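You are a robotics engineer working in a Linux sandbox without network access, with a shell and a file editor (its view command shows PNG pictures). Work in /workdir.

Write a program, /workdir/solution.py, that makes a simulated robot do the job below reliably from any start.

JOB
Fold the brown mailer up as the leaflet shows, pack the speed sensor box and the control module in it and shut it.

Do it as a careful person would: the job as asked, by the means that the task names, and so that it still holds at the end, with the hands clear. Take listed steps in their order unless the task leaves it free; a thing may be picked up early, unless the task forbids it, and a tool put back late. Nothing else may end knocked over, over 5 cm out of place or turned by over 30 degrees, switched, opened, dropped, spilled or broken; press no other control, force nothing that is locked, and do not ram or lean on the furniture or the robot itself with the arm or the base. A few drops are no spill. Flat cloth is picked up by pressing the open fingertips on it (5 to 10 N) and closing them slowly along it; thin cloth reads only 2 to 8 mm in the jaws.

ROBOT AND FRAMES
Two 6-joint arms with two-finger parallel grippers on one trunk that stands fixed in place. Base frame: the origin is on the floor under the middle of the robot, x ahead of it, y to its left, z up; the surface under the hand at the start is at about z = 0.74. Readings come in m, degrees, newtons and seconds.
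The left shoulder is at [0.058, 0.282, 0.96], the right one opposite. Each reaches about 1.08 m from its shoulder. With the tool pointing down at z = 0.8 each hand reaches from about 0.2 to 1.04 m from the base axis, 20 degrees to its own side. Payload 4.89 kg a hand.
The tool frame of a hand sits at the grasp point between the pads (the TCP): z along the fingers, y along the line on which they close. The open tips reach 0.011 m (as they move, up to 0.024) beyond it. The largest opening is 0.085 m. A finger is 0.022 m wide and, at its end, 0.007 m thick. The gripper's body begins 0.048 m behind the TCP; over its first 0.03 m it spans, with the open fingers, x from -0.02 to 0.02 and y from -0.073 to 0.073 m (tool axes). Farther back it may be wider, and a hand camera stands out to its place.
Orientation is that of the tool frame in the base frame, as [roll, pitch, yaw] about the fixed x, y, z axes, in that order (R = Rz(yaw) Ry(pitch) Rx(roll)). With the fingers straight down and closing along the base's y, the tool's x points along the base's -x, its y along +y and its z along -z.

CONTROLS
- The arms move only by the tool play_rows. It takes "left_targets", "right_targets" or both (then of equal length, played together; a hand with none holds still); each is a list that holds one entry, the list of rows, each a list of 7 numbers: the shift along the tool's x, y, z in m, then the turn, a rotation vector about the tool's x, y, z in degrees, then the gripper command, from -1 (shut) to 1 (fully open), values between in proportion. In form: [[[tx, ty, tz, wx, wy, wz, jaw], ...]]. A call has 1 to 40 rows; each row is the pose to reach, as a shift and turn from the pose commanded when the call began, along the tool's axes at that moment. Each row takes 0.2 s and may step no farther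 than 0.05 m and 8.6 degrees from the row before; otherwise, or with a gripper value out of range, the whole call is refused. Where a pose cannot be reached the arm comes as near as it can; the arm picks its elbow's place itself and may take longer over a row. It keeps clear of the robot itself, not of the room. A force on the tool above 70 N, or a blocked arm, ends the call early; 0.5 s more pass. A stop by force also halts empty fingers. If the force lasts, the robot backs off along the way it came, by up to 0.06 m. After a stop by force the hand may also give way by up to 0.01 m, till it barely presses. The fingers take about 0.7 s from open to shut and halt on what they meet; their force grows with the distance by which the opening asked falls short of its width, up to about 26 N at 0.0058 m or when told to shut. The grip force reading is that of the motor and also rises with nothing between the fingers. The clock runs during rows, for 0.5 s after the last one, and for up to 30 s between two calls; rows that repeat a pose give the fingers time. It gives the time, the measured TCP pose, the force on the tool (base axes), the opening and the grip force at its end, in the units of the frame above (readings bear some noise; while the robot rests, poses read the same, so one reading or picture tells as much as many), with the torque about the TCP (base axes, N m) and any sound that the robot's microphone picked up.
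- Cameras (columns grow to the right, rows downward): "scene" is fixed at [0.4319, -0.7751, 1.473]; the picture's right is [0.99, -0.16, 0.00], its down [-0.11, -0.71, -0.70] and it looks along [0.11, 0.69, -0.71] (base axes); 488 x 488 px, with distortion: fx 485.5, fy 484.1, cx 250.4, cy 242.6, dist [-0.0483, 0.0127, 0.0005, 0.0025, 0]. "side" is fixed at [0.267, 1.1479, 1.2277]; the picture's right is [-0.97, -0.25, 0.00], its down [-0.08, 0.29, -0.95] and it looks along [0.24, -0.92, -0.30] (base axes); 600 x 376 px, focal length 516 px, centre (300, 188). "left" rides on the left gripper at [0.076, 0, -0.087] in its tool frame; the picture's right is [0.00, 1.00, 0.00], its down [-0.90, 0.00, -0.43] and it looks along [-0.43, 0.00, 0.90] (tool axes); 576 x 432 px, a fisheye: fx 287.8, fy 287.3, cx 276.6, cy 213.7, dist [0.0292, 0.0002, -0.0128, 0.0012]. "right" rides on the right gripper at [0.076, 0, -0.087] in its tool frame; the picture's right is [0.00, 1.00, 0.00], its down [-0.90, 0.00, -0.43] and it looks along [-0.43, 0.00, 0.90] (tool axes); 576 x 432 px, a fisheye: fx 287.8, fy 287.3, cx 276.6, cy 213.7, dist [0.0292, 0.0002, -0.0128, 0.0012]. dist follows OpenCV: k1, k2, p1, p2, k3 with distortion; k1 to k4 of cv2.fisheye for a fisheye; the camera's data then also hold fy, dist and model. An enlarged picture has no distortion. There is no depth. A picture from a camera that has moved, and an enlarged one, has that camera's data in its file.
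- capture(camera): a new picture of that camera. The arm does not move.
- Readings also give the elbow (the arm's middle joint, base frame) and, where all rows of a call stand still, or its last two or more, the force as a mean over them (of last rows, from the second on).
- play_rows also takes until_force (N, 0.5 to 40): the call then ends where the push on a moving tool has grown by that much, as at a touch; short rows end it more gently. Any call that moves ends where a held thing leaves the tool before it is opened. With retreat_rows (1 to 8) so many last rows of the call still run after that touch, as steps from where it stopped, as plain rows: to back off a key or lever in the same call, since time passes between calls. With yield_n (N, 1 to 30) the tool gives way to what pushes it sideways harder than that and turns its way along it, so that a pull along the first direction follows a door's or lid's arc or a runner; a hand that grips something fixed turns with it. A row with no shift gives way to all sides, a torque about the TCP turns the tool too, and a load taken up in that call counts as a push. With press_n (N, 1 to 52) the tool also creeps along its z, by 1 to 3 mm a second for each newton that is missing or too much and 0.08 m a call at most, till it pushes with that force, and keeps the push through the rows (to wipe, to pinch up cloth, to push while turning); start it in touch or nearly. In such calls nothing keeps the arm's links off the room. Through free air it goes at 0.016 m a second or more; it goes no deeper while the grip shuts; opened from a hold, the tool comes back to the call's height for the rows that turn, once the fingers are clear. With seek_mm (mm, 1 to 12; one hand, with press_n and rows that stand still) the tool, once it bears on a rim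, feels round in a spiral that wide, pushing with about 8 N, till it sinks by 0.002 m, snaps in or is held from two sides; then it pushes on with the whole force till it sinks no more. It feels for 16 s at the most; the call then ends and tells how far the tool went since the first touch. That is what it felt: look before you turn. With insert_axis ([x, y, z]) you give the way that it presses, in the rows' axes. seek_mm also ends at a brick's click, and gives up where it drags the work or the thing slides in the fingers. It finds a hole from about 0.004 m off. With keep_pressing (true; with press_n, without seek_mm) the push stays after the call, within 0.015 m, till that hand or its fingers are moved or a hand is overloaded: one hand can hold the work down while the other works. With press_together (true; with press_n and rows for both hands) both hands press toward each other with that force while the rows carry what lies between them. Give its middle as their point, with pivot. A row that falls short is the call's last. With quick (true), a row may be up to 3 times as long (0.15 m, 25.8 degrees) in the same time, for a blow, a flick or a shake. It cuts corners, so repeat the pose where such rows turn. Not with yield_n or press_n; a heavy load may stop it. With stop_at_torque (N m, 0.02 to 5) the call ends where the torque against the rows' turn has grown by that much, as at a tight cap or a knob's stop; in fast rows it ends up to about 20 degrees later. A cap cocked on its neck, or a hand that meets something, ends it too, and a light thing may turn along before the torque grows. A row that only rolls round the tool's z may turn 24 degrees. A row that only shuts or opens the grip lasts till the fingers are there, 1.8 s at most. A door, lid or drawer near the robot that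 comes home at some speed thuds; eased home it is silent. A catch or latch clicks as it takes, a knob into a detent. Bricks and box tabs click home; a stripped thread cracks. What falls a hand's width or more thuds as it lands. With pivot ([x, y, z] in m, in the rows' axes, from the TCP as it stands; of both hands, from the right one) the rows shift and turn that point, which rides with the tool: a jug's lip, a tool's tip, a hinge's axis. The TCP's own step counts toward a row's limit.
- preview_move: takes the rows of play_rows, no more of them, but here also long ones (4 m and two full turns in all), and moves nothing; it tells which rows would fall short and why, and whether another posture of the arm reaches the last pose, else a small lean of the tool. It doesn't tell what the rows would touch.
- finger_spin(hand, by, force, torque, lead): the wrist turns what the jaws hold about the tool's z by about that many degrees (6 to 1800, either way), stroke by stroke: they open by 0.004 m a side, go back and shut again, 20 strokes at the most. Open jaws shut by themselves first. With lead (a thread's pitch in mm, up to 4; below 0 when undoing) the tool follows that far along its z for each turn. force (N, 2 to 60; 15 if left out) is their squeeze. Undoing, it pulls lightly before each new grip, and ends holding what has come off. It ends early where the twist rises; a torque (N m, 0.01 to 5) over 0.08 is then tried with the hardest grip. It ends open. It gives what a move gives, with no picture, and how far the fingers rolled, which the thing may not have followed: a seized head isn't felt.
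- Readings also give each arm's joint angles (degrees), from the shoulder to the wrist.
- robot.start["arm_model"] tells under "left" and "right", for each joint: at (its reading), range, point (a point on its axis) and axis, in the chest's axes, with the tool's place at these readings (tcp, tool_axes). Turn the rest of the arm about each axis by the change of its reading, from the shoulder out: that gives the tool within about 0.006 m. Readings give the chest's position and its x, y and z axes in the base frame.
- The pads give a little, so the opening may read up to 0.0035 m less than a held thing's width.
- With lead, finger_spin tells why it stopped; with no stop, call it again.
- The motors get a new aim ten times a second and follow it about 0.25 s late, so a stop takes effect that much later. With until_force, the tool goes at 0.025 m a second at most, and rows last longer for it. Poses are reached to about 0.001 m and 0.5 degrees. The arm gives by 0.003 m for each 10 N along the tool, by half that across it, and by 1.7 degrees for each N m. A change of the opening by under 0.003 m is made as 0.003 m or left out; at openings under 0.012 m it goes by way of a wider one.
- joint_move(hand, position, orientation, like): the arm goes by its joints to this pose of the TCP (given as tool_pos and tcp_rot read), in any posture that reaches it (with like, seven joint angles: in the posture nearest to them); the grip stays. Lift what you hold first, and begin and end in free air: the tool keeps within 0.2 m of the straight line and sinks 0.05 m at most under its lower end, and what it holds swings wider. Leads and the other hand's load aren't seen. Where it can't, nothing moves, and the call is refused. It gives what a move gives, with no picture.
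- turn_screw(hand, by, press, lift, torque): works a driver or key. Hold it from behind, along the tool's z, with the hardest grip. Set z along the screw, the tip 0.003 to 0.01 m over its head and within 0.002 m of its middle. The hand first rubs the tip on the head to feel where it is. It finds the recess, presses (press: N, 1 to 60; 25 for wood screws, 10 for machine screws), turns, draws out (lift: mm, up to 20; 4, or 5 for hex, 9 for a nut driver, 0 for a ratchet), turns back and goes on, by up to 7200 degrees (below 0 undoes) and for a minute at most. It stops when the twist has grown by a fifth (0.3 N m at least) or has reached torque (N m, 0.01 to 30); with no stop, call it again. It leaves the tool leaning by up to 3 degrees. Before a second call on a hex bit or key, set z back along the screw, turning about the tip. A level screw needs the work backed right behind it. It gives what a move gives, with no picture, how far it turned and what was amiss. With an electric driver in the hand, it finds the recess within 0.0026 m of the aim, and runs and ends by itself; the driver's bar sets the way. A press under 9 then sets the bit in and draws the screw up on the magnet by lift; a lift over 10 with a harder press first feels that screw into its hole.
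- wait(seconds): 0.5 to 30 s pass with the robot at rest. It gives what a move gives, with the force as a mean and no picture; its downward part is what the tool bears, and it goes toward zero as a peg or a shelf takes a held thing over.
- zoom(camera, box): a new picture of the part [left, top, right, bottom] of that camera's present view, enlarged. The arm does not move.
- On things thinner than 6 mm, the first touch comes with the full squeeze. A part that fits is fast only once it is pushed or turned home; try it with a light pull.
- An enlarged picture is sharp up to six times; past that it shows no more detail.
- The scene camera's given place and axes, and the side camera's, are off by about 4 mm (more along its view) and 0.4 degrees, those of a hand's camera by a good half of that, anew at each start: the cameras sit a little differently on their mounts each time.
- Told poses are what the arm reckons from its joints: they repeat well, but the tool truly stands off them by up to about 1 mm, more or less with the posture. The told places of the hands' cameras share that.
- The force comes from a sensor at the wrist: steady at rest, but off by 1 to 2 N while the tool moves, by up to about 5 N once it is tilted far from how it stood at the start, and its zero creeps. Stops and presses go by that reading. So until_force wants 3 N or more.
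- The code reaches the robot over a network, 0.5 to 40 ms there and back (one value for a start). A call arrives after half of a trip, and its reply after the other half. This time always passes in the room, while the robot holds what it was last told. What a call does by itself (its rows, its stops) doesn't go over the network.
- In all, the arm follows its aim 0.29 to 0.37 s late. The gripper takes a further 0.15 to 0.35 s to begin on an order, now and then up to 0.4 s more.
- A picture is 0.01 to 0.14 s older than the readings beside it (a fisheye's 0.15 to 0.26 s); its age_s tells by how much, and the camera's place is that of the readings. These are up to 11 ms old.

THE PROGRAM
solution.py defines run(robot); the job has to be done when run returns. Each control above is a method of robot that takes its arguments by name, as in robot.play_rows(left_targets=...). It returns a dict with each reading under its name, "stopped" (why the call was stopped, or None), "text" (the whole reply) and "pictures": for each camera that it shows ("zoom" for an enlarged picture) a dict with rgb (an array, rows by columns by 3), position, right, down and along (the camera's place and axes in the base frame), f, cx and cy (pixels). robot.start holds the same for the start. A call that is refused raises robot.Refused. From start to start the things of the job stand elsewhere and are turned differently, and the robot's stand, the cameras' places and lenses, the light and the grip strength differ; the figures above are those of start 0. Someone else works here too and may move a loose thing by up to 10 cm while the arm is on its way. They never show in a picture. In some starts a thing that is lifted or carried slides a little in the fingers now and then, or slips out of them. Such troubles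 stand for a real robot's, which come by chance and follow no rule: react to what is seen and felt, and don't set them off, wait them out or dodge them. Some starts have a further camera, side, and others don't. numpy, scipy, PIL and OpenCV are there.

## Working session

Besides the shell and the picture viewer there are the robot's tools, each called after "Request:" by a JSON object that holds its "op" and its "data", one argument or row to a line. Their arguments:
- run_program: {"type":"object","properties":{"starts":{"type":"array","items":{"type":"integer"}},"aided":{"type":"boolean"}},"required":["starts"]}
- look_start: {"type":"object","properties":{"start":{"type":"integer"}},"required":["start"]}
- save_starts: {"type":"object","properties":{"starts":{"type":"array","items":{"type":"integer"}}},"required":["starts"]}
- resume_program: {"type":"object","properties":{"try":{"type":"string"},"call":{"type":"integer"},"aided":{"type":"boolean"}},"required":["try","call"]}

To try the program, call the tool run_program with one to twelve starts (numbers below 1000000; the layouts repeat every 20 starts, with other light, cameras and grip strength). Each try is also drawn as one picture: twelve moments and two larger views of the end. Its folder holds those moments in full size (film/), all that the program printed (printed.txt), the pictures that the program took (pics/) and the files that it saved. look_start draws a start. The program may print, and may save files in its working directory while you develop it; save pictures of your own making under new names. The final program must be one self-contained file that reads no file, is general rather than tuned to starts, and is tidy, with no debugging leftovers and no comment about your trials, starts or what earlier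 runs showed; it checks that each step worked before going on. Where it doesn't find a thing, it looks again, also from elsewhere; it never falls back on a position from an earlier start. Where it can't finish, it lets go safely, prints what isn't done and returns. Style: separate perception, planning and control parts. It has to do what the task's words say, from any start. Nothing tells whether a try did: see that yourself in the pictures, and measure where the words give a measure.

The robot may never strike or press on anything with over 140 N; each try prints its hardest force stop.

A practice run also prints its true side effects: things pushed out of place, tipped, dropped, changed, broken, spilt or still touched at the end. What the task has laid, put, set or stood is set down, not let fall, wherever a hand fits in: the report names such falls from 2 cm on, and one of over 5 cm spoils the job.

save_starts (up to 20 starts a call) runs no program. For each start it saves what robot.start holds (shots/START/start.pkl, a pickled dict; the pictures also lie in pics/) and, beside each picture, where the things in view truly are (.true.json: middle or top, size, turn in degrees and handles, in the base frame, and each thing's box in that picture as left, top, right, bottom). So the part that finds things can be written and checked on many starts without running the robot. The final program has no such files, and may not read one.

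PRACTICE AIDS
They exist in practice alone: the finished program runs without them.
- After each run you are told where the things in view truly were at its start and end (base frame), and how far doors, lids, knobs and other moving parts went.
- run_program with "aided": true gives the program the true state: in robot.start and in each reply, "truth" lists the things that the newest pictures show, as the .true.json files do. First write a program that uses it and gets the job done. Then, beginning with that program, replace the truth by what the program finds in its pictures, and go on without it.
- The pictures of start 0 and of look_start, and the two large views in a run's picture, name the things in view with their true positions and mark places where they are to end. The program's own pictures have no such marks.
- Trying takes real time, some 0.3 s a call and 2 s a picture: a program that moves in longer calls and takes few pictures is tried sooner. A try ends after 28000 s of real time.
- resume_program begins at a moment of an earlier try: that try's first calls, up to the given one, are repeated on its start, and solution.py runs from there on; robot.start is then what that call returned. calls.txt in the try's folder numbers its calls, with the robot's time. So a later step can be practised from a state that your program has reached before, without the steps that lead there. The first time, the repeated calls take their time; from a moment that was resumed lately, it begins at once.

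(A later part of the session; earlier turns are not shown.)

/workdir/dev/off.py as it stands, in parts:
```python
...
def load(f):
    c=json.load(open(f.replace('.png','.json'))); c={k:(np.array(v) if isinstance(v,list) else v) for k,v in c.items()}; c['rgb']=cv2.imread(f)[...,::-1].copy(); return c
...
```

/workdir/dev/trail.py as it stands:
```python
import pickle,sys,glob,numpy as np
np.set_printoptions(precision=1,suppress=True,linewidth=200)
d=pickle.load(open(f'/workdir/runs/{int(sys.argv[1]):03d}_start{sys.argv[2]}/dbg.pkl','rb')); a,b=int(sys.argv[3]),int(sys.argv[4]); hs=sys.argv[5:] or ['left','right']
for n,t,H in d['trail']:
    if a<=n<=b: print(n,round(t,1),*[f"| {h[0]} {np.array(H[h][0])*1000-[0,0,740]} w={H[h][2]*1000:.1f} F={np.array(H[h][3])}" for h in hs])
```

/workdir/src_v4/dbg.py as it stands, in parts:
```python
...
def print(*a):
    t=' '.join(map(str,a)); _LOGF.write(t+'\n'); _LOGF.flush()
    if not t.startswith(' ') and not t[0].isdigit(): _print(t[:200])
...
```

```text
truly, at the start (base frame, m): brown mailer middle [0.429, 0.009, 0.741], turned -116.0 degrees; speed sensor box middle [0.436, 0.241, 0.749], turned -30.0 degrees; brown mailer inside top [0.433, 0.007, 0.743], turned -116.0 degrees; control module middle [0.611, -0.333, 0.749], turned -122.0 degrees; brown mailer right lid wing middle [0.53, -0.151, 0.741], turned to 0.0 degrees (shut 90.0, open 0.0); brown mailer right back ear middle [0.454, -0.123, 0.741], turned to 0.0 degrees (shut 90.0, open 0.0); brown mailer tuck flap middle [0.642, -0.096, 0.741], turned to -0.0 degrees (shut 90.0, open 0.0); brown mailer lid middle [0.574, -0.062, 0.741], turned to -0.0 degrees (shut 90.0, open 0.0); brown mailer left inner wall middle [0.511, 0.174, 0.741], turned to -0.0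 degrees (shut 90.0, open 0.0); brown mailer back wall middle [0.502, -0.027, 0.741], turned to -0.0 degrees (shut 90.0, open 0.0); brown mailer left wall top middle [0.496, 0.145, 0.741], turned to -0.0 degrees (shut 90.0, open 0.0); brown mailer right wall top middle [0.362, -0.127, 0.741], turned to -0.0 degrees (shut 90.0, open 0.0); brown mailer right outer wall middle [0.377, -0.097, 0.741], turned to -0.0 degrees (shut 90.0, open 0.0); brown mailer right inner wall middle [0.348, -0.156, 0.741], turned to -0.0 degrees (shut 90.0, open 0.0); brown mailer left back ear middle [0.548, 0.07, 0.741], turned to 0.0 degrees (shut 90.0, open 0.0); brown mailer left outer wall middle [0.482, 0.115, 0.741], turned to -0.0 degrees (shut 90.0, open 0.0)
truly, at the end (base frame, m): brown mailer middle [0.449, 0.006, 0.741], turned -95.0 degrees; speed sensor box middle [0.445, 0.004, 0.752], turned -95.0 degrees; brown mailer inside top [0.453, 0.006, 0.743], turned -95.0 degrees; control module middle [0.444, 0.007, 0.77], turned -94.0 degrees; brown mailer left wall top middle [0.455, 0.091, 0.801], turned to 93.3 degrees (shut 90.0, open 0.0); brown mailer right wall top middle [0.442, -0.079, 0.801], turned to 93.1 degrees (shut 90.0, open 0.0); brown mailer left back ear middle [0.484, 0.089, 0.77], turned to 89.5 degrees (shut 90.0, open 0.0); brown mailer left outer wall middle [0.456, 0.094, 0.772], turned to 89.6 degrees (shut 90.0, open 0.0); brown mailer left lid wing middle [0.456, 0.082, 0.777], turned to 92.3 degrees (shut 90.0, open 0.0); brown mailer right back ear middle [0.47, -0.081, 0.77], turned to 89.5 degrees (shut 90.0, open 0.0); brown mailer left inner wall middle [0.455, 0.087, 0.772], turned to 86.0 degrees (shut 90.0, open 0.0); brown mailer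 right outer wall middle [0.442, -0.082, 0.772], turned to 89.6 degrees (shut 90.0, open 0.0); brown mailer right lid wing middle [0.444, -0.07, 0.777], turned to 92.0 degrees (shut 90.0, open 0.0); brown mailer right inner wall middle [0.442, -0.075, 0.772], turned to 86.2 degrees (shut 90.0, open 0.0); brown mailer left front ear middle [0.426, 0.093, 0.77], turned to 89.4 degrees (shut 90.0, open 0.0); brown mailer right front ear middle [0.413, -0.077, 0.77], turned to 89.4 degrees (shut 90.0, open 0.0)
truly, parts that move: brown mailer right lid wing turns from 90 (shut) to 0 (open) degrees: 0 at the start, 0 to 172 on the way, 92 at the end; brown mailer right back ear turns from 90 (shut) to 0 (open) degrees: 0 at the start, -58.2 to 155.4 on the way, 89.5 at the end; brown mailer tuck flap turns from 90 (shut) to 0 (open) degrees: -0 at the start, -0 to 88.5 on the way, 88.1 at the end; brown mailer lid turns from 90 (shut) to 0 (open) degrees: -0 at the start, -79.9 to 91.4 on the way, 91.4 at the end; brown mailer left inner wall turns from 90 (shut) to 0 (open) degrees: -0 at the start, -0.1 to 138.5 on the way, 86 at the end; brown mailer back wall turns from 90 (shut) to 0 (open) degrees: -0 at the start, -0 to 157.2 on the way, 91.2 at the end; brown mailer left wall top turns from 90 (shut) to 0 (open) degrees: -0 at the start, -0 to 94.7 on the way, 93.3 at the end; brown mailer right wall top turns from 90 (shut) to 0 (open) degrees: -0 at the start, -0 to 94.6 on the way, 93.1 at the end
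Trouble while trying to roll the left side wall and lock its tab: a move ended early (stopped in row 1 (left hand): the force on the tool passed its limit at 70 N (the readings are from after the stop
The mailer is folded, packed and shut.

start 26: the program ran to its end; ended at 783 s after 375 calls; force stops 0; side effects: none; picture: runs/055_start26/film.png
truly, at the start (base frame, m): brown mailer middle [0.637, -0.007, 0.741], turned -25.0 degrees; speed sensor box middle [0.683, 0.387, 0.749], turned -98.0 degrees; brown mailer inside top [0.639, -0.004, 0.743], turned -25.0 degrees; control module middle [0.752, -0.339, 0.749], turned 81.0 degrees; brown mailer left lid wing middle [0.616, 0.181, 0.741], turned to 0.0 degrees (shut 90.0, open 0.0); brown mailer tuck flap middle [0.738, 0.208, 0.741], turned to -0.0 degrees (shut 90.0, open 0.0); brown mailer left back ear middle [0.574, 0.11, 0.741], turned to 0.0 degrees (shut 90.0, open 0.0); brown mailer lid middle [0.706, 0.139, 0.741], turned to -0.0 degrees (shut 90.0, open 0.0); brown mailer back wall middle [0.672, 0.067, 0.741], turned to -0.0 degrees (shut 90.0, open 0.0); brown mailer left wall top middle [0.5, 0.057, 0.741], turned to -0.0 degrees (shut 90.0, open 0.0); brown mailer left inner wall middle [0.47, 0.07, 0.741], turned to -0.0 degrees (shut 90.0, open 0.0); brown mailer left outer wall middle [0.53, 0.043, 0.741], turned to -0.0 degrees (shut 90.0, open 0.0); brown mailer right lid wing middle [0.795, 0.097, 0.741], turned to 0.0 degrees (shut 90.0, open 0.0); brown mailer right back ear middle [0.769, 0.02, 0.741], turned to 0.0 degrees (shut 90.0, open 0.0); brown mailer right front ear middle [0.701, -0.125, 0.741], turned to -0.0 degrees (shut 90.0, open 0.0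); brown mailer front wall middle [0.603, -0.081, 0.741], turned to 0.0 degrees (shut 90.0, open 0.0)
truly, at the end (base frame, m): brown mailer middle [0.538, 0.007, 0.741], turned -95.0 degrees; speed sensor box middle [0.533, 0.005, 0.752], turned -94.0 degrees; brown mailer inside top [0.542, 0.007, 0.743], turned -95.0 degrees; control module middle [0.533, 0.006, 0.77], turned 85.0 degrees; brown mailer left wall top middle [0.544, 0.092, 0.801], turned to 92.9 degrees (shut 90.0, open 0.0); brown mailer right wall top middle [0.531, -0.078, 0.801], turned to 93.0 degrees (shut 90.0, open 0.0); brown mailer left back ear middle [0.573, 0.09, 0.77], turned to 89.5 degrees (shut 90.0, open 0.0); brown mailer left outer wall middle [0.545, 0.096, 0.772], turned to 89.5 degrees (shut 90.0, open 0.0); brown mailer left lid wing middle [0.545, 0.083, 0.777], turned to 93.6 degrees (shut 90.0, open 0.0); brown mailer left inner wall middle [0.544, 0.088, 0.772], turned to 86.4 degrees (shut 90.0, open 0.0); brown mailer right back ear middle [0.559, -0.08, 0.77], turned to 89.5 degrees (shut 90.0, open 0.0); brown mailer right lid wing middle [0.533, -0.069, 0.777], turned to 90.5 degrees (shut 90.0, open 0.0); brown mailer right outer wall middle [0.531, -0.081, 0.772], turned to 89.6 degrees (shut 90.0, open 0.0); brown mailer left front ear middle [0.515, 0.094, 0.77], turned to 89.4 degrees (shut 90.0, open 0.0); brown mailer right inner wall middle [0.531, -0.074, 0.772], turned to 86.3 degrees (shut 90.0, open 0.0); brown mailer right front ear middle [0.502, -0.075, 0.77], turned to 89.4 degrees (shut 90.0, open 0.0)
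truly, parts that move: brown mailer left lid wing turns from 90 (shut) to 0 (open) degrees: 0 at the start, 0 to 172 on the way, 93.6 at the end; brown mailer tuck flap turns from 90 (shut) to 0 (open) degrees: -0 at the start, -0 to 89.1 on the way, 88.2 at the end; brown mailer left back ear turns from 90 (shut) to 0 (open) degrees: 0 at the start, -51.8 to 155.5 on the way, 89.5 at the end; brown mailer lid turns from 90 (shut) to 0 (open) degrees: -0 at the start, -79.3 to 91.4 on the way, 91.4 at the end; brown mailer back wall turns from 90 (shut) to 0 (open) degrees: -0 at the start, -0 to 155.5 on the way, 91.2 at the end; brown mailer left wall top turns from 90 (shut) to 0 (open) degrees: -0 at the start, -0 to 94.5 on the way, 92.9 at the end; brown mailer left inner wall turns from 90 (shut) to 0 (open) degrees: -0 at the start, -0.1 to 137.4 on the way, 86.4 at the end; brown mailer left outer wall turns from 90 (shut) to 0 (open) degrees: -0 at the start, -0.1 to 90.4 on the way, 89.5 at the end
The mailer is folded, packed and shut.

start 27: the program ran to its end; ended at 812 s after 392 calls; force stops 0; side effects: none; picture: runs/055_start27/film.png
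truly, at the start (base frame, m): brown mailer middle [0.623, 0.028, 0.741], turned -163.0 degrees; speed sensor box middle [0.555, 0.264, 0.749], turned -94.0 degrees; brown mailer inside top [0.625, 0.024, 0.743], turned -163.0 degrees; control module middle [0.524, -0.341, 0.749], turned -13.0 degrees; brown mailer right lid wing middle [0.577, -0.156, 0.741], turned to 0.0 degrees (shut 90.0, open 0.0); brown mailer right back ear middle [0.545, -0.081, 0.741], turned to 0.0 degrees (shut 90.0, open 0.0); brown mailer lid middle [0.671, -0.126, 0.741], turned to -0.0 degrees (shut 90.0, open 0.0); brown mailer tuck flap middle [0.694, -0.199, 0.741], turned to -0.0 degrees (shut 90.0, open 0.0); brown mailer back wall middle [0.648, -0.05, 0.741], turned to -0.0 degrees (shut 90.0, open 0.0); brown mailer right outer wall middle [0.51, -0.007, 0.741], turned to -0.0 degrees (shut 90.0, open 0.0); brown mailer right wall top middle [0.478, -0.017, 0.741], turned to -0.0 degrees (shut 90.0, open 0.0); brown mailer right inner wall middle [0.447, -0.027, 0.741], turned to -0.0 degrees (shut 90.0, open 0.0); brown mailer left lid wing middle [0.766, -0.097, 0.741], turned to 0.0 degrees (shut 90.0, open 0.0); brown mailer left front ear middle [0.702, 0.136, 0.741], turned to -0.0 degrees (shut 90.0, open 0.0); brown mailer left back ear middle [0.75, -0.017, 0.741], turned to 0.0 degrees (shut 90.0, open 0.0); brown mailer right front ear middle [0.497, 0.072, 0.741], turned to -0.0 degrees (shut 90.0, open 0.0)
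truly, at the end (base frame, m): brown mailer middle [0.452, 0.006, 0.741], turned -94.0 degrees; speed sensor box middle [0.449, 0.006, 0.752], turned -95.0 degrees; brown mailer inside top [0.456, 0.006, 0.743], turned -94.0 degrees; control module middle [0.447, 0.006, 0.77], turned 86.0 degrees; brown mailer left wall top middle [0.457, 0.091, 0.801], turned to 93.2 degrees (shut 90.0, open 0.0); brown mailer right wall top middle [0.446, -0.079, 0.801], turned to 92.3 degrees (shut 90.0, open 0.0); brown mailer left back ear middle [0.485, 0.089, 0.77], turned to 89.5 degrees (shut 90.0, open 0.0); brown mailer left outer wall middle [0.457, 0.095, 0.772], turned to 89.5 degrees (shut 90.0, open 0.0); brown mailer left lid wing middle [0.458, 0.083, 0.777], turned to 91.0 degrees (shut 90.0, open 0.0); brown mailer right back ear middle [0.475, -0.081, 0.77], turned to 89.5 degrees (shut 90.0, open 0.0); brown mailer left inner wall middle [0.457, 0.087, 0.772], turned to 86.1 degrees (shut 90.0, open 0.0); brown mailer right outer wall middle [0.446, -0.082, 0.772], turned to 89.5 degrees (shut 90.0, open 0.0); brown mailer right lid wing middle [0.448, -0.07, 0.777], turned to 92.7 degrees (shut 90.0, open 0.0); brown mailer right inner wall middle [0.447, -0.075, 0.772], turned to 87.0 degrees (shut 90.0, open 0.0); brown mailer left front ear middle [0.428, 0.093, 0.77], turned to 89.4 degrees (shut 90.0, open 0.0); brown mailer right front ear middle [0.417, -0.077, 0.77], turned to 89.4 degrees (shut 90.0, open 0.0)
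truly, parts that move: brown mailer right lid wing turns from 90 (shut) to 0 (open) degrees: 0 at the start, 0 to 172 on the way, 92.7 at the end; brown mailer right back ear turns from 90 (shut) to 0 (open) degrees: 0 at the start, -53.9 to 155.3 on the way, 89.5 at the end; brown mailer lid turns from 90 (shut) to 0 (open) degrees: -0 at the start, -79.8 to 91.4 on the way, 91.4 at the end; brown mailer tuck flap turns from 90 (shut) to 0 (open) degrees: -0 at the start, -0 to 88.7 on the way, 88.2 at the end; brown mailer back wall turns from 90 (shut) to 0 (open) degrees: -0 at the start, -0 to 156.1 on the way, 91.2 at the end; brown mailer right outer wall turns from 90 (shut) to 0 (open) degrees: -0 at the start, -0 to 90.4 on the way, 89.5 at the end; brown mailer right wall top turns from 90 (shut) to 0 (open) degrees: -0 at the start, -0 to 93.8 on the way, 92.3 at the end; brown mailer right inner wall turns from 90 (shut) to 0 (open) degrees: -0 at the start, -0.1 to 138.1 on the way, 87 at the end
The mailer is folded, packed and shut.

start 28: the program ran to its end; ended at 861 s after 441 calls; force stops 0; side effects: none; picture: runs/055_start28/film.png
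truly, at the start (base frame, m): brown mailer middle [0.519, 0.062, 0.741], turned -67.0 degrees; speed sensor box middle [0.444, 0.295, 0.749], turned 28.0 degrees; brown mailer inside top [0.523, 0.064, 0.743], turned -67.0 degrees; control module middle [0.417, -0.267, 0.749], turned -73.0 degrees; brown mailer left inner wall middle [0.446, 0.232, 0.741], turned to -0.0 degrees (shut 90.0, open 0.0); brown mailer left wall top middle [0.459, 0.202, 0.741], turned to -0.0 degrees (shut 90.0, open 0.0); brown mailer left back ear middle [0.55, 0.192, 0.741], turned to 0.0 degrees (shut 90.0, open 0.0); brown mailer left outer wall middle [0.472, 0.171, 0.741], turned to -0.0 degrees (shut 90.0, open 0.0); brown mailer left lid wing middle [0.628, 0.217, 0.741], turned to 0.0 degrees (shut 90.0, open 0.0); brown mailer right inner wall middle [0.592, -0.107, 0.741], turned to -0.0 degrees (shut 90.0, open 0.0); brown mailer right wall top middle [0.579, -0.077, 0.741], turned to -0.0 degrees (shut 90.0, open 0.0); brown mailer right front ear middle [0.488, -0.068, 0.741], turned to -0.0 degrees (shut 90.0, open 0.0); brown mailer right outer wall middle [0.566, -0.047, 0.741], turned to -0.0 degrees (shut 90.0, open 0.0); brown mailer left front ear middle [0.403, 0.129, 0.741], turned to -0.0 degrees (shut 90.0, open 0.0); brown mailer right back ear middle [0.635, -0.005, 0.741], turned to 0.0 degrees (shut 90.0, open 0.0); brown mailer back wall middle [0.594, 0.094, 0.741], turned to -0.0 degrees (shut 90.0, open 0.0)
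truly, at the end (base frame, m): brown mailer middle [0.369, -0.1, 0.741], turned -81.0 degrees; speed sensor box middle [0.366, -0.095, 0.752], turned -82.0 degrees; brown mailer inside top [0.372, -0.099, 0.743], turned -81.0 degrees; control module middle [0.363, -0.089, 0.77], turned -79.0 degrees; brown mailer left lid wing middle [0.424, 0.002, 0.85], turned to 44.3 degrees (shut 90.0, open 0.0); brown mailer tuck flap middle [0.484, -0.082, 0.905], turned to 31.4 degrees (shut 90.0, open 0.0); brown mailer lid middle [0.45, -0.087, 0.84], turned to -39.6 degrees (shut 90.0, open 0.0); brown mailer left back ear middle [0.384, -0.011, 0.77], turned to 89.5 degrees (shut 90.0, open 0.0); brown mailer right lid wing middle [0.444, -0.161, 0.854], turned to 102.9 degrees (shut 90.0, open 0.0); brown mailer left wall top middle [0.356, -0.015, 0.801], turned to 93.1 degrees (shut 90.0, open 0.0); brown mailer left outer wall middle [0.355, -0.012, 0.772], turned to 89.6 degrees (shut 90.0, open 0.0); brown mailer left inner wall middle [0.356, -0.019, 0.772], turned to 86.2 degrees (shut 90.0, open 0.0); brown mailer back wall middle [0.419, -0.092, 0.772], turned to 90.6 degrees (shut 90.0, open 0.0); brown mailer left front ear middle [0.327, -0.02, 0.77], turned to 89.4 degrees (shut 90.0, open 0.0); brown mailer right back ear middle [0.409, -0.18, 0.77], turned to 89.4 degrees (shut 90.0, open 0.0); brown mailer right wall top middle [0.381, -0.184, 0.801], turned to 93.2 degrees (shut 90.0, open 0.0)
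truly, parts that move: brown mailer left inner wall turns from 90 (shut) to 0 (open) degrees: -0 at the start, -0.1 to 138 on the way, 86.2 at the end; brown mailer left wall top turns from 90 (shut) to 0 (open) degrees: -0 at the start, -0 to 94.7 on the way, 93.1 at the end; brown mailer left back ear turns from 90 (shut) to 0 (open) degrees: 0 at the start, -53.3 to 156.9 on the way, 89.5 at the end; brown mailer left outer wall turns from 90 (shut) to 0 (open) degrees: -0 at the start, -0.1 to 90.5 on the way, 89.6 at the end; brown mailer left lid wing turns from 90 (shut) to 0 (open) degrees: 0 at the start, -0.3 to 98.1 on the way, 44.3 at the end; brown mailer right inner wall turns from 90 (shut) to 0 (open) degrees: -0 at the start, -0.1 to 138.2 on the way, 86.1 at the end; brown mailer right wall top turns from 90 (shut) to 0 (open) degrees: -0 at the start, -0 to 94.8 on the way, 93.2 at the end; brown mailer right front ear turns from 90 (shut) to 0 (open) degrees: -0 at the start, -63.6 to 157.4 on the way, 89.4 at the end
Trouble while trying to fold the wings and the tuck flap: a flap of the lid sprang back.
Trouble while trying to fold the wings and the tuck flap: the lid is not between the fingers.
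Trouble while trying to fold the wings and the tuck flap: the lid is not between the fingers.
Trouble while trying to fold the wings and the tuck flap: the lid is not between the fingers.
Trouble while trying to fold the wings and the tuck flap: the lid is not between the fingers.
Trouble while trying to fold the wings and the tuck flap: the lid is not between the fingers.
Not done: fold the wings and the tuck flap; set the wings square; shut the lid.

start 29: the program ran to its end; ended at 802 s after 390 calls; force stops 1, the hardest at 80 N; side effects: none; picture: runs/055_start29/film.png
truly, at the start (base frame, m): brown mailer middle [0.55, 0.042, 0.741], turned -129.0 degrees; speed sensor box middle [0.412, 0.322, 0.749], turned -169.0 degrees; brown mailer inside top [0.553, 0.039, 0.743], turned -129.0 degrees; control module middle [0.455, -0.3, 0.749], turned 27.0 degrees; brown mailer left front ear middle [0.556, 0.176, 0.741], turned to -0.0 degrees (shut 90.0, open 0.0); brown mailer left inner wall middle [0.667, 0.184, 0.741], turned to -0.0 degrees (shut 90.0, open 0.0); brown mailer left wall top middle [0.646, 0.159, 0.741], turned to -0.0 degrees (shut 90.0, open 0.0); brown mailer left outer wall middle [0.625, 0.134, 0.741], turned to -0.0 degrees (shut 90.0, open 0.0); brown mailer front wall middle [0.487, 0.093, 0.741], turned to 0.0 degrees (shut 90.0, open 0.0); brown mailer right lid wing middle [0.613, -0.137, 0.741], turned to 0.0 degrees (shut 90.0, open 0.0); brown mailer tuck flap middle [0.734, -0.109, 0.741], turned to -0.0 degrees (shut 90.0, open 0.0); brown mailer left back ear middle [0.68, 0.074, 0.741], turned to 0.0 degrees (shut 90.0, open 0.0); brown mailer lid middle [0.675, -0.06, 0.741], turned to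 -0.0 degrees (shut 90.0, open 0.0); brown mailer right back ear middle [0.544, -0.092, 0.741], turned to 0.0 degrees (shut 90.0, open 0.0); brown mailer right front ear middle [0.42, 0.009, 0.741], turned to -0.0 degrees (shut 90.0, open 0.0); brown mailer back wall middle [0.613, -0.01, 0.741], turned to -0.0 degrees (shut 90.0, open 0.0)
truly, at the end (base frame, m): brown mailer middle [0.446, 0.0, 0.741], turned -89.0 degrees; speed sensor box middle [0.441, -0.002, 0.752], turned 90.0 degrees; brown mailer inside top [0.45, 0.0, 0.743], turned -89.0 degrees; control module middle [0.441, 0.001, 0.77], turned 91.0 degrees; brown mailer left wall top middle [0.444, 0.085, 0.802], turned to 85.1 degrees (shut 90.0, open 0.0); brown mailer right wall top middle [0.447, -0.085, 0.801], turned to 93.4 degrees (shut 90.0, open 0.0); brown mailer left back ear middle [0.473, 0.086, 0.77], turned to 89.5 degrees (shut 90.0, open 0.0); brown mailer right back ear middle [0.475, -0.084, 0.77], turned to 89.5 degrees (shut 90.0, open 0.0); brown mailer left outer wall middle [0.444, 0.089, 0.772], turned to 89.6 degrees (shut 90.0, open 0.0); brown mailer right outer wall middle [0.447, -0.088, 0.772], turned to 89.6 degrees (shut 90.0, open 0.0); brown mailer left lid wing middle [0.446, 0.076, 0.777], turned to 92.9 degrees (shut 90.0, open 0.0); brown mailer right lid wing middle [0.448, -0.076, 0.777], turned to 93.0 degrees (shut 90.0, open 0.0); brown mailer left inner wall middle [0.444, 0.082, 0.773], turned to 94.2 degrees (shut 90.0, open 0.0); brown mailer right inner wall middle [0.447, -0.081, 0.772], turned to 85.9 degrees (shut 90.0, open 0.0); brown mailer right front ear middle [0.418, -0.085, 0.77], turned to 89.4 degrees (shut 90.0, open 0.0); brown mailer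 left front ear middle [0.415, 0.085, 0.77], turned to 89.4 degrees (shut 90.0, open 0.0)
truly, parts that move: brown mailer left front ear turns from 90 (shut) to 0 (open) degrees: -0 at the start, -63.7 to 160 on the way, 89.4 at the end; brown mailer left inner wall turns from 90 (shut) to 0 (open) degrees: -0 at the start, -0.1 to 137.3 on the way, 94.2 at the end; brown mailer left wall top turns from 90 (shut) to 0 (open) degrees: -0 at the start, -0 to 86.9 on the way, 85.1 at the end; brown mailer left outer wall turns from 90 (shut) to 0 (open) degrees: -0 at the start, -0.1 to 90.5 on the way, 89.6 at the end; brown mailer front wall turns from 90 (shut) to 0 (open) degrees: 0 at the start, 0 to 156.8 on the way, 89.2 at the end; brown mailer right lid wing turns from 90 (shut) to 0 (open) degrees: 0 at the start, 0 to 172 on the way, 93 at the end; brown mailer tuck flap turns from 90 (shut) to 0 (open) degrees: -0 at the start, -0 to 88.2 on the way, 88.1 at the end; brown mailer left back ear turns from 90 (shut) to 0 (open) degrees: 0 at the start, -55.6 to 155.7 on the way, 89.5 at the end
Trouble while trying to roll the right side wall and lock its tab: a move ended early (stopped in row 1 (right hand): the force on the tool passed its limit at 80 N (the readings are from after the st
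The mailer is folded, packed and shut.
```

```bash
cd /workdir; tail -32 runs/055_start28/log.txt; echo; grep -n -B3 -A6 "Trouble" runs/055_start25/log.txt runs/055_start29/log.txt | cut -c1-260
```

```text
   [250] NOTE heard: click stopped in row 5 (left hand): the held thing left the tool; the commanded pose is now the measured one
  [264] look at [-0.6  2.8] -1.2 mis 0.002 err [0.4 0.8] 0.1 front=93 back=90 Louter=92/90 Ltop=89/93 Linner=90/86
11 roll the left side wal t=533 F=52
  [269] pinch at [-0.5  2.1] -1.5  err [0.2 0.9] -0.1 back=90/89
   [274] NOTE stopped in row 3 (right hand): the held thing left the tool; the commanded pose is now the measured one
   [276] NOTE stopped in row 3 (right hand): the held thing left the tool; the commanded pose is now the measured one
   [280] NOTE heard: click
  [291] look at [0.7 3.7] -1.1 mis 0.001 err [0.4 0.4] -0.1 front=93 back=90 Router=91/90 Rtop=89/94 Rinner=90/86
12 roll the right side wa t=580 F=52
  [296] pinch at [1.  3.5] -0.9  err [1.  0.2] 0.2 back=90/89
  [305] look at [1.1 4.6] -1.2 mis 0.000 err [0.8 1.3] -0.2 lid=-41/-40
13 bend the lid back t=608 F=4
  [322] look at [1.  4.7] -1.2 mis 0.000 err [0.7 1.4] -0.2
14 pack the speed sensor  t=636 F=3
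  [339] look at [0.8 4.7] -1.2 mis 0.000 err [0.4 1.4] -0.2
15 pack the control modul t=664 F=2
  [364] look at [43.5  4.7] 0.0 mis 0.005 err [0.4 1.3] -0.4 lid=-27/-30 tuck=31/31 Lwing=61/56 Rwing=109/104
Trouble while trying to fold the wings and the tuck flap: a flap of the lid sprang back.
  [367] look at [43.5  4.7] -0.0 mis 0.004 err [0.4 1.3] -0.4
Trouble while trying to fold the wings and the tuck flap: the lid is not between the fingers.
  [380] look at [ 75.5 -10.7] -5.7 mis 0.004 err [1.  2.5] 0.7
Trouble while trying to fold the wings and the tuck flap: the lid is not between the fingers.
  [393] look at [103.7 -31.8] -12.8 mis 0.008 err [0.8 3.5] 0.3
Trouble while trying to fold the wings and the tuck flap: the lid is not between the fingers.
  [406] look at [130.1 -51.2] -21.3 mis 0.007 err [0.3 2.1] 0.5
  [413] pinch at [0.  0.7] -0.8  err [0.7 1.3] -0.3 back=88/90
  [418] look at [-0.1 -0.2] -0.5 mis 0.001 err [0.6 0.4] -0.2 front=93 back=88
Trouble while trying to fold the wings and the tuck flap: the lid is not between the fingers.
  [431] look at [ 54.1 -37.7] 7.3 mis 0.000 err [0.8 0.3] 0.1
Trouble while trying to fold the wings and the tuck flap: the lid is not between the fingers.
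16 fold the wings and the t=854 F=10
Not done: fold the wings and the tuck flap; set the wings square; shut the lid.

runs/055_start25/log.txt-29-   [223] NOTE stopped in row 5 (left hand): the held thing left the tool; the commanded pose is now the measured one
runs/055_start25/log.txt-30-   [228] NOTE heard: click
runs/055_start25/log.txt-31-   [232] NOTE stopped in row 1 (left hand): the force on the tool passed its limit at 70 N (the readings are from after the stop); the commanded pose is now the measured one
runs/055_start25/log.txt:32:Trouble while trying to roll the left side wall and lock its tab: a move ended early (stopped in row 1 (left hand): the force on the tool passed its limit at 70 N (the readings are from after the stop); the commanded pose is now the
runs/055_start25/log.txt-33-  [241] look at [-0.2  0.6] -0.2 mis 0.003 err [0.8 0.6] -0.2 front=93 back=90 Louter=91/90 Ltop=56/93 Linner=28/86
runs/055_start25/log.txt-34-11 roll the left side wal t=505 F=53
runs/055_start25/log.txt-35-  [246] pinch at [-1.4  0.4] 0.2  err [-0.4 -0.3] 0.3 back=89/89 Ltop=56/93! Linner=28/86!
runs/055_start25/log.txt-36-   [252] NOTE stopped in row 4 (right hand): the held thing left the tool; the commanded pose is now the measured one
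runs/055_start25/log.txt-37-   [255] NOTE heard: click
runs/055_start25/log.txt-38-  [266] look at [-0.1  2.4] 0.2 mis 0.004 err [0.3 1. ] -0.2 front=93 back=90 Ltop=56/93! Linner=28/86! Router=92/90 Rtop=89/93 Rinner=90/86
--
runs/055_start29/log.txt-34-   [276] NOTE stopped in row 3 (right hand): the held thing left the tool; the commanded pose is now the measured one
runs/055_start29/log.txt-35-   [280] NOTE heard: click
runs/055_start29/log.txt-36-   [283] NOTE stopped in row 1 (right hand): the force on the tool passed its limit at 80 N (the readings are from after the stop); the commanded pose is now the measured one
runs/055_start29/log.txt:37:Trouble while trying to roll the right side wall and lock its tab: a move ended early (stopped in row 1 (right hand): the force on the tool passed its limit at 80 N (the readings are from after the stop); the commanded pose is now t
runs/055_start29/log.txt-38-  [292] look at [-1.6 -5.4] -0.4 mis 0.004 err [-0.6 -0.1] -0.1 front=92 back=90 Router=91/90 Rtop=51/94 Rinner=31/86
runs/055_start29/log.txt-39-12 roll the right side wa t=603 F=42
runs/055_start29/log.txt-40-  [297] pinch at [-1.4 -7.5] 0.1  err [-0.7 -1.1] 0.4 back=90/89 Rtop=51/94! Rinner=31/86!
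runs/055_start29/log.txt-41-  [306] look at [-1.3 -5.6] -0.7 mis 0.000 err [-0.6  1.1] -0.3 lid=-41/-40
runs/055_start29/log.txt-42-13 bend the lid back t=632 F=5
runs/055_start29/log.txt-43-  [323] look at [-1.2 -5.7] -0.6 mis 0.000 err [-0.6  0.9] -0.3
```

View /workdir/runs/055_start28/film.png

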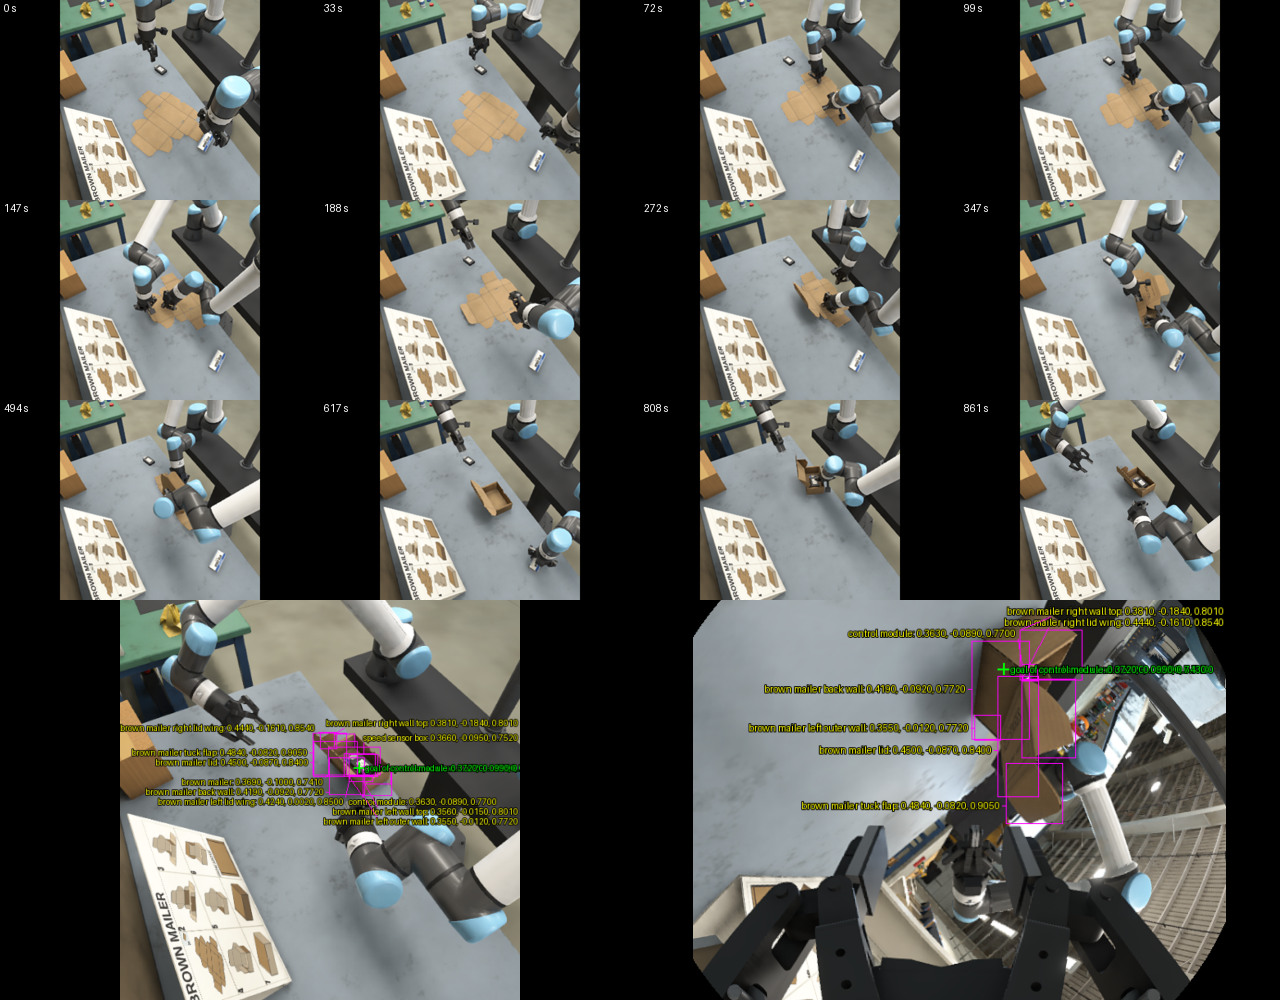

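```bash
cd /workdir && python dev/trail.py 55 28 339 366; echo; python dev/trail.py 55 27 336 362
```

```text
340 668.3 | l [593.  147.5 164.7] w=44.1 F=[ 0.2 -1.9  2.8] | r [ 549.9 -209.8  277.1] w=85.3 F=[ 1.2  0.1 -1.5]
342 672.2 | l [593.  147.5 164.8] w=44.1 F=[ 0.8 -2.   2.9] | r [ 610.3 -174.6  117. ] w=44.1 F=[ 4.1  0.9 -2.1]
343 674.2 | l [551.   69.3 118.8] w=44.1 F=[ 0.4 -1.8  3. ] | r [ 610.2 -174.6  117.2] w=44.1 F=[ 4.   0.8 -2. ]
344 675.8 | l [551.1  69.5 118.8] w=2.9 F=[ 1.  -2.1  2.7] | r [ 610.3 -174.6  117.2] w=44.1 F=[ 4.2  0.9 -2.1]
345 677.2 | l [551.1  69.6 118.8] w=2.9 F=[ 1.  -2.3  2.7] | r [ 583.1 -118.6   83.7] w=44.1 F=[ 4.4  1.7 -1.8]
346 682.4 | l [551.4  70.1 118.7] w=2.9 F=[0.8 0.1 1.9] | r [537.5 -78.  116.5] w=16.8 F=[ 2.6  0.2 -1.3]
347 689.0 | l [552.4  70.6 119.4] w=3.2 F=[3.7 0.4 3.4] | r [546.8 -76.1 118.2] w=6.7 F=[ 1.3 -0.8 -2. ]
348 691.0 | l [552.5  71.  119.4] w=44.1 F=[ 0.2 -2.6  2.2] | r [547.6 -75.8 118.5] w=6.7 F=[ 4.   1.5 -2.6]
349 692.6 | l [612.7 157.2 112. ] w=44.1 F=[ 0.2 -3.3  2.7] | r [547.5 -75.9 118.6] w=6.7 F=[ 3.4  1.1 -2.1]
350 693.8 | l [586.8 111.   83.7] w=44.1 F=[ 0.4 -1.3  2.8] | r [547.5 -75.9 118.5] w=6.7 F=[ 3.5  1.4 -2.3]
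351 699.0 | l [540.   75.1 116.1] w=33.9 F=[0.8 8.6 0.1] | r [548.5 -79.4 118.9] w=6.7 F=[ 3.7 -9.4 -0.3]
352 705.2 | l [549.4  71.4 118.1] w=35.1 F=[0.7 5.3 2.3] | r [548.3 -78.5 119. ] w=6.7 F=[ 3.9 -6.1 -1.4]
353 707.5 | l [549.4  69.6 118. ] w=0.0 F=[ 0.8 -0.9  2.7] | r [547.3 -76.1 119.1] w=17.7 F=[ 3.1  1.1 -2.4]
354 710.3 | l [549.3  69.2 118. ] w=0.0 F=[ 0.5 -2.   2.6] | r [ 538.1 -113.6  113.6] w=44.1 F=[ 3.7  0.7 -1.7]
355 711.5 | l [549.3  69.1 118. ] w=0.0 F=[ 0.8 -2.1  2.7] | r [ 569.  -176.7  151.1] w=44.1 F=[ 4.   1.8 -2.1]
356 714.9 | l [549.2  69.2 118.1] w=0.0 F=[ 0.1 -2.2  2.5] | r [627.6 -64.8 203.7] w=0.0 F=[ 3.4  1.9 -1.6]
357 721.1 | l [549.3  69.3 118. ] w=0.0 F=[ 0.5 -2.6  2.7] | r [588.7 -39.4 186.9] w=0.0 F=[ 3.8  1.6 -1. ]
358 722.5 | l [549.1  69.2 117.9] w=0.0 F=[ 0.1 -2.2  3.1] | r [ 586.  -139.9  217.3] w=0.0 F=[ 3.9  1.7 -0.8]
359 723.9 | l [549.1  69.2 117.9] w=18.0 F=[ 0.6 -2.2  2.7] | r [ 586.1 -139.4  217. ] w=0.0 F=[ 3.9  2.  -0.9]
360 726.7 | l [543.  108.  113.6] w=44.7 F=[ 0.3 -2.7  2.8] | r [ 586.1 -139.5  217.1] w=0.0 F=[ 3.3  1.9 -0.8]
361 727.9 | l [575.9 170.8 151.4] w=44.7 F=[ 0.5 -2.7  2.2] | r [ 586.3 -139.3  217.1] w=0.0 F=[ 3.4  1.7 -0.7]
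362 731.7 | l [548.7 209.1 276.9] w=84.7 F=[-0.6 -0.9  1.5] | r [ 549.4 -208.8  275.8] w=85.3 F=[ 1.6  0.4 -1.4]
365 733.5 | l [548.7 209.1 276.8] w=84.7 F=[-0.3 -1.4  1.3] | r [ 549.4 -208.8  275.9] w=85.3 F=[ 1.6  0.3 -1.4]

336 688.5 | l [549.5 210.8 276.5] w=84.7 F=[ 0.8 -1.1 -3.2] | r [445.    0.6 153.3] w=85.1 F=[-0.9  0.3 -0.4]
338 693.1 | l [549.6 210.8 276.5] w=84.7 F=[ 0.8 -1.2 -3.4] | r [ 550.5 -209.4  276.4] w=85.1 F=[-1.2 -0.6 -0.8]
341 697.0 | l [588.8 153.3 164.2] w=44.1 F=[ 2.2 -0.7 -5.2] | r [ 550.4 -209.3  276.5] w=85.1 F=[-1.1 -0.8 -1. ]
343 700.9 | l [588.9 153.4 164.3] w=44.1 F=[ 2.3 -0.5 -5.2] | r [ 616.9 -167.9  116.7] w=44.5 F=[-1.3 -1.6 -0.7]
344 702.9 | l [549.2  74.1 117.8] w=44.1 F=[ 2.2 -1.6 -5.3] | r [ 616.9 -168.   116.9] w=44.5 F=[-1.2 -1.6 -0.9]
345 704.8 | l [549.6  74.4 117.9] w=2.9 F=[ 2.1 -1.7 -4.4] | r [ 616.8 -168.   116.9] w=44.5 F=[-1.3 -1.6 -0.9]
346 706.3 | l [549.6  74.5 117.9] w=2.9 F=[ 2.1 -1.6 -4. ] | r [ 587.9 -113.2   84. ] w=44.5 F=[-1.2 -1.9 -0.8]
347 712.0 | l [549.9  75.2 118.1] w=2.9 F=[ 2.9  0.5 -4.8] | r [541.4 -73.5 116.9] w=18.1 F=[-2.  -3.  -0.6]
348 712.9 | l [549.8  75.4 118.1] w=2.9 F=[ 2.6 -0.8 -5.3] | r [541.  -73.7 117.2] w=18.1 F=[-2.1 -2.1 -0.4]
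349 714.5 | l [550.6  75.9 118.7] w=3.2 F=[ 1.9 -1.1 -5.7] | r [549.7 -71.8 118.3] w=6.8 F=[-1.2 -1.9 -2.2]
350 716.0 | l [550.9  76.2 118.9] w=2.9 F=[ 2.8 -0.6 -5.8] | r [550.1 -71.6 118.6] w=6.8 F=[-2.2 -2.7 -1.1]
351 717.7 | l [550.9  76.2 119. ] w=44.1 F=[ 1.7 -1.6 -5.7] | r [550.2 -71.4 118.5] w=6.8 F=[-1.6 -1.6 -1.3]
352 719.3 | l [608.1 164.8 112.4] w=44.1 F=[ 1.7 -1.1 -5.5] | r [550.2 -71.4 118.5] w=6.8 F=[-1.8 -1.3 -1.1]
353 720.6 | l [584.5 117.2  83.9] w=44.1 F=[ 1.9 -0.7 -6.4] | r [550.2 -71.5 118.5] w=6.8 F=[-1.6 -1.3 -1.1]
354 726.2 | l [539.   76.6 116.7] w=17.3 F=[ 1.5 -1.1 -5.4] | r [550.4 -72.1 118.7] w=6.8 F=[-1.1 -2.  -1.1]
355 727.1 | l [539.   76.6 116.6] w=17.3 F=[ 1.4 -1.7 -5.9] | r [550.4 -72.1 118.6] w=6.8 F=[-1.3 -1.7 -1.1]
356 733.8 | l [548.8  74.5 117.9] w=6.8 F=[ 0.1  1.3 -5.4] | r [550.8 -73.1 119.6] w=6.8 F=[ 0.8 -4.1  0.4]
357 735.3 | l [548.7  74.6 118.9] w=6.8 F=[ 1.4 -1.3 -7. ] | r [550.6 -72.2 118.4] w=18.8 F=[-1.8 -1.5  0. ]
358 738.2 | l [548.7  74.6 118.9] w=6.8 F=[ 1.9 -1.6 -7.1] | r [ 541.4 -109.6  114.3] w=44.1 F=[-1.3 -1.2 -0.9]
359 739.5 | l [548.8  74.5 118.9] w=6.8 F=[ 1.5 -1.8 -6.9] | r [ 574.2 -172.1  152.1] w=44.1 F=[-1.4 -1.3 -1.1]
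360 743.0 | l [548.7  74.6 119. ] w=6.8 F=[ 2.1 -1.2 -6.9] | r [629.7 -58.4 204.4] w=0.0 F=[-1.1 -1.6 -0.9]
361 749.2 | l [548.6  74.5 119.1] w=6.8 F=[ 0.9 -0.7 -6. ] | r [589.5 -34.5 187.7] w=0.0 F=[-1.4 -1.5 -0.8]
362 750.7 | l [548.7  74.6 119.2] w=6.8 F=[ 1.3 -0.4 -5.7] | r [ 590.8 -134.   217.6] w=0.0 F=[-1.4 -1.3 -0.9]
```

```bash
cd /workdir && python dev/trail.py 55 25 224 234 left; echo; python dev/trail.py 55 29 277 285 right; for s in 20 21 22 23 24 26 27; do python - <<EOF
import pickle,numpy as np,re
d=pickle.load(open('/workdir/runs/055_start$s/dbg.pkl','rb'))
log=open('/workdir/runs/055_start$s/log.txt').read()
for m in re.finditer(r'\[(\d+)\] NOTE heard: click',log):
    n=int(m.group(1)); out=[]
    for k,t,h in d['trail']:
        if n-1<=k<=n+8:
            hh=max(h,key=lambda x:abs(h[x][3][2])) 
            out.append(f"{k}:{1000*h[hh][0][2]-740:.0f}/{h[hh][3][2]:.0f}")
    print($s,n,' '.join(out))
EOF
done
```

```text
224 482.9 | l [462.7  84.   42. ] w=14.5 F=[-3.8 -3.6  3.1]
225 484.7 | l [462.8  84.1  33.6] w=14.5 F=[-1.3 -2.6 22.6]
226 486.4 | l [463.2  85.4  33.2] w=9.5 F=[ 5.3  1.  20.8]
227 487.7 | l [463.5  85.2  32.1] w=9.5 F=[ 0.4  0.8 28.7]
228 488.6 | l [463.4  85.   30.7] w=9.5 F=[ 0.5  1.3 28.8]
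229 489.5 | l [463.5  85.   29.7] w=9.5 F=[ 4.8 -0.8 28.2]
230 490.4 | l [463.4  85.6  29.2] w=9.5 F=[ 4.1 -1.2 30.2]
231 491.3 | l [463.2  85.4  29.1] w=9.5 F=[-0.6  1.8 52.9]
232 491.9 | l [463.1  85.5  29.3] w=9.5 F=[-6.3 -0.4 14.5]
233 493.9 | l [462.8  85.7  29.9] w=21.3 F=[-1.  -1.7  3.1]
234 495.3 | l [452.2  85.2  44.7] w=21.3 F=[-1.2 -1.9  0.5]

277 582.0 | r [456.8 -83.   32.9] w=14.1 F=[-0.6 -0.3 20.9]
278 584.1 | r [456.7 -84.   32.7] w=9.2 F=[-4.7 -2.2 22.5]
279 585.4 | r [457.  -83.8  32.1] w=9.7 F=[-1.1 -4.  38.5]
280 586.3 | r [457.  -83.8  31.3] w=9.7 F=[-1.3 -2.3 35.4]
281 587.2 | r [457.1 -84.   30.2] w=9.7 F=[ 7.1 -0.5 32.8]
282 588.1 | r [457.  -84.1  29.8] w=9.7 F=[12.5 -2.7 39.8]
283 589.5 | r [457.4 -84.4  29.7] w=9.2 F=[1.4 0.9 4.3]
284 591.4 | r [457.3 -84.4  29.4] w=9.2 F=[ 0.  -0.4  3.9]
285 592.9 | r [457.3 -84.4  29.5] w=9.2 F=[-0.4 -0.4  3.8]
20 241 240:33/23 241:31/29 242:30/45 243:30/40 244:29/44 245:29/53 246:54/1 247:32/1 248:54/1 249:54/1
20 267 266:33/24 267:32/33 268:31/37 269:30/40 270:30/47 271:33/-1 272:55/1 273:55/1 274:55/1 275:127/2
21 280 279:31/39 280:31/42 281:30/41 282:30/47 283:33/-1 284:54/-1 285:104/1 286:104/1 287:126/-1 288:277/-2
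21 305 304:32/36 305:32/32 306:31/43 307:31/49 308:32/-1 309:33/0 310:52/-0 311:52/-1 312:124/-0 313:277/-1
22 251 250:32/30 251:31/38 252:30/29 253:29/38 254:29/47 255:55/2 256:54/1 257:105/-0 258:54/0 259:126/-0
22 278 277:32/41 278:31/44 279:31/54 280:54/3 281:53/2 282:53/2 283:53/1 284:104/-1 285:277/2
23 252 251:32/6 252:30/50 253:30/12 254:31/2 255:96/-1 256:97/-1 257:97/-1 258:277/-0
23 275 274:33/23 275:31/36 276:30/44 277:30/35 278:29/46 279:32/-1 280:53/-1 281:104/-2 282:104/-1 283:104/-1
24 276 275:33/36 276:31/45 277:31/44 278:30/52 279:32/0 280:34/1 281:104/1 282:104/1 283:104/1 284:277/-1
24 301 300:31/31 301:31/32 302:30/29 303:30/38 304:29/39 305:29/48 306:33/-3 307:34/-2 308:105/-2 309:105/-2
26 237 236:32/40 237:31/34 238:30/50 239:54/2 240:54/2 241:54/1 242:54/1 243:126/2 244:277/1
26 262 261:32/38 262:31/23 263:30/32 264:30/37 265:29/43 266:29/62 267:54/2 268:54/2 269:54/2 270:54/2
27 257 256:32/33 257:31/36 258:31/34 259:30/46 260:33/-2 261:53/-0 262:104/0 263:105/1 264:126/-1 265:278/-4
27 283 282:32/38 283:31/41 284:30/46 285:33/-1 286:54/-2 287:55/-2 288:55/-2 289:127/-2 290:277/-4
```

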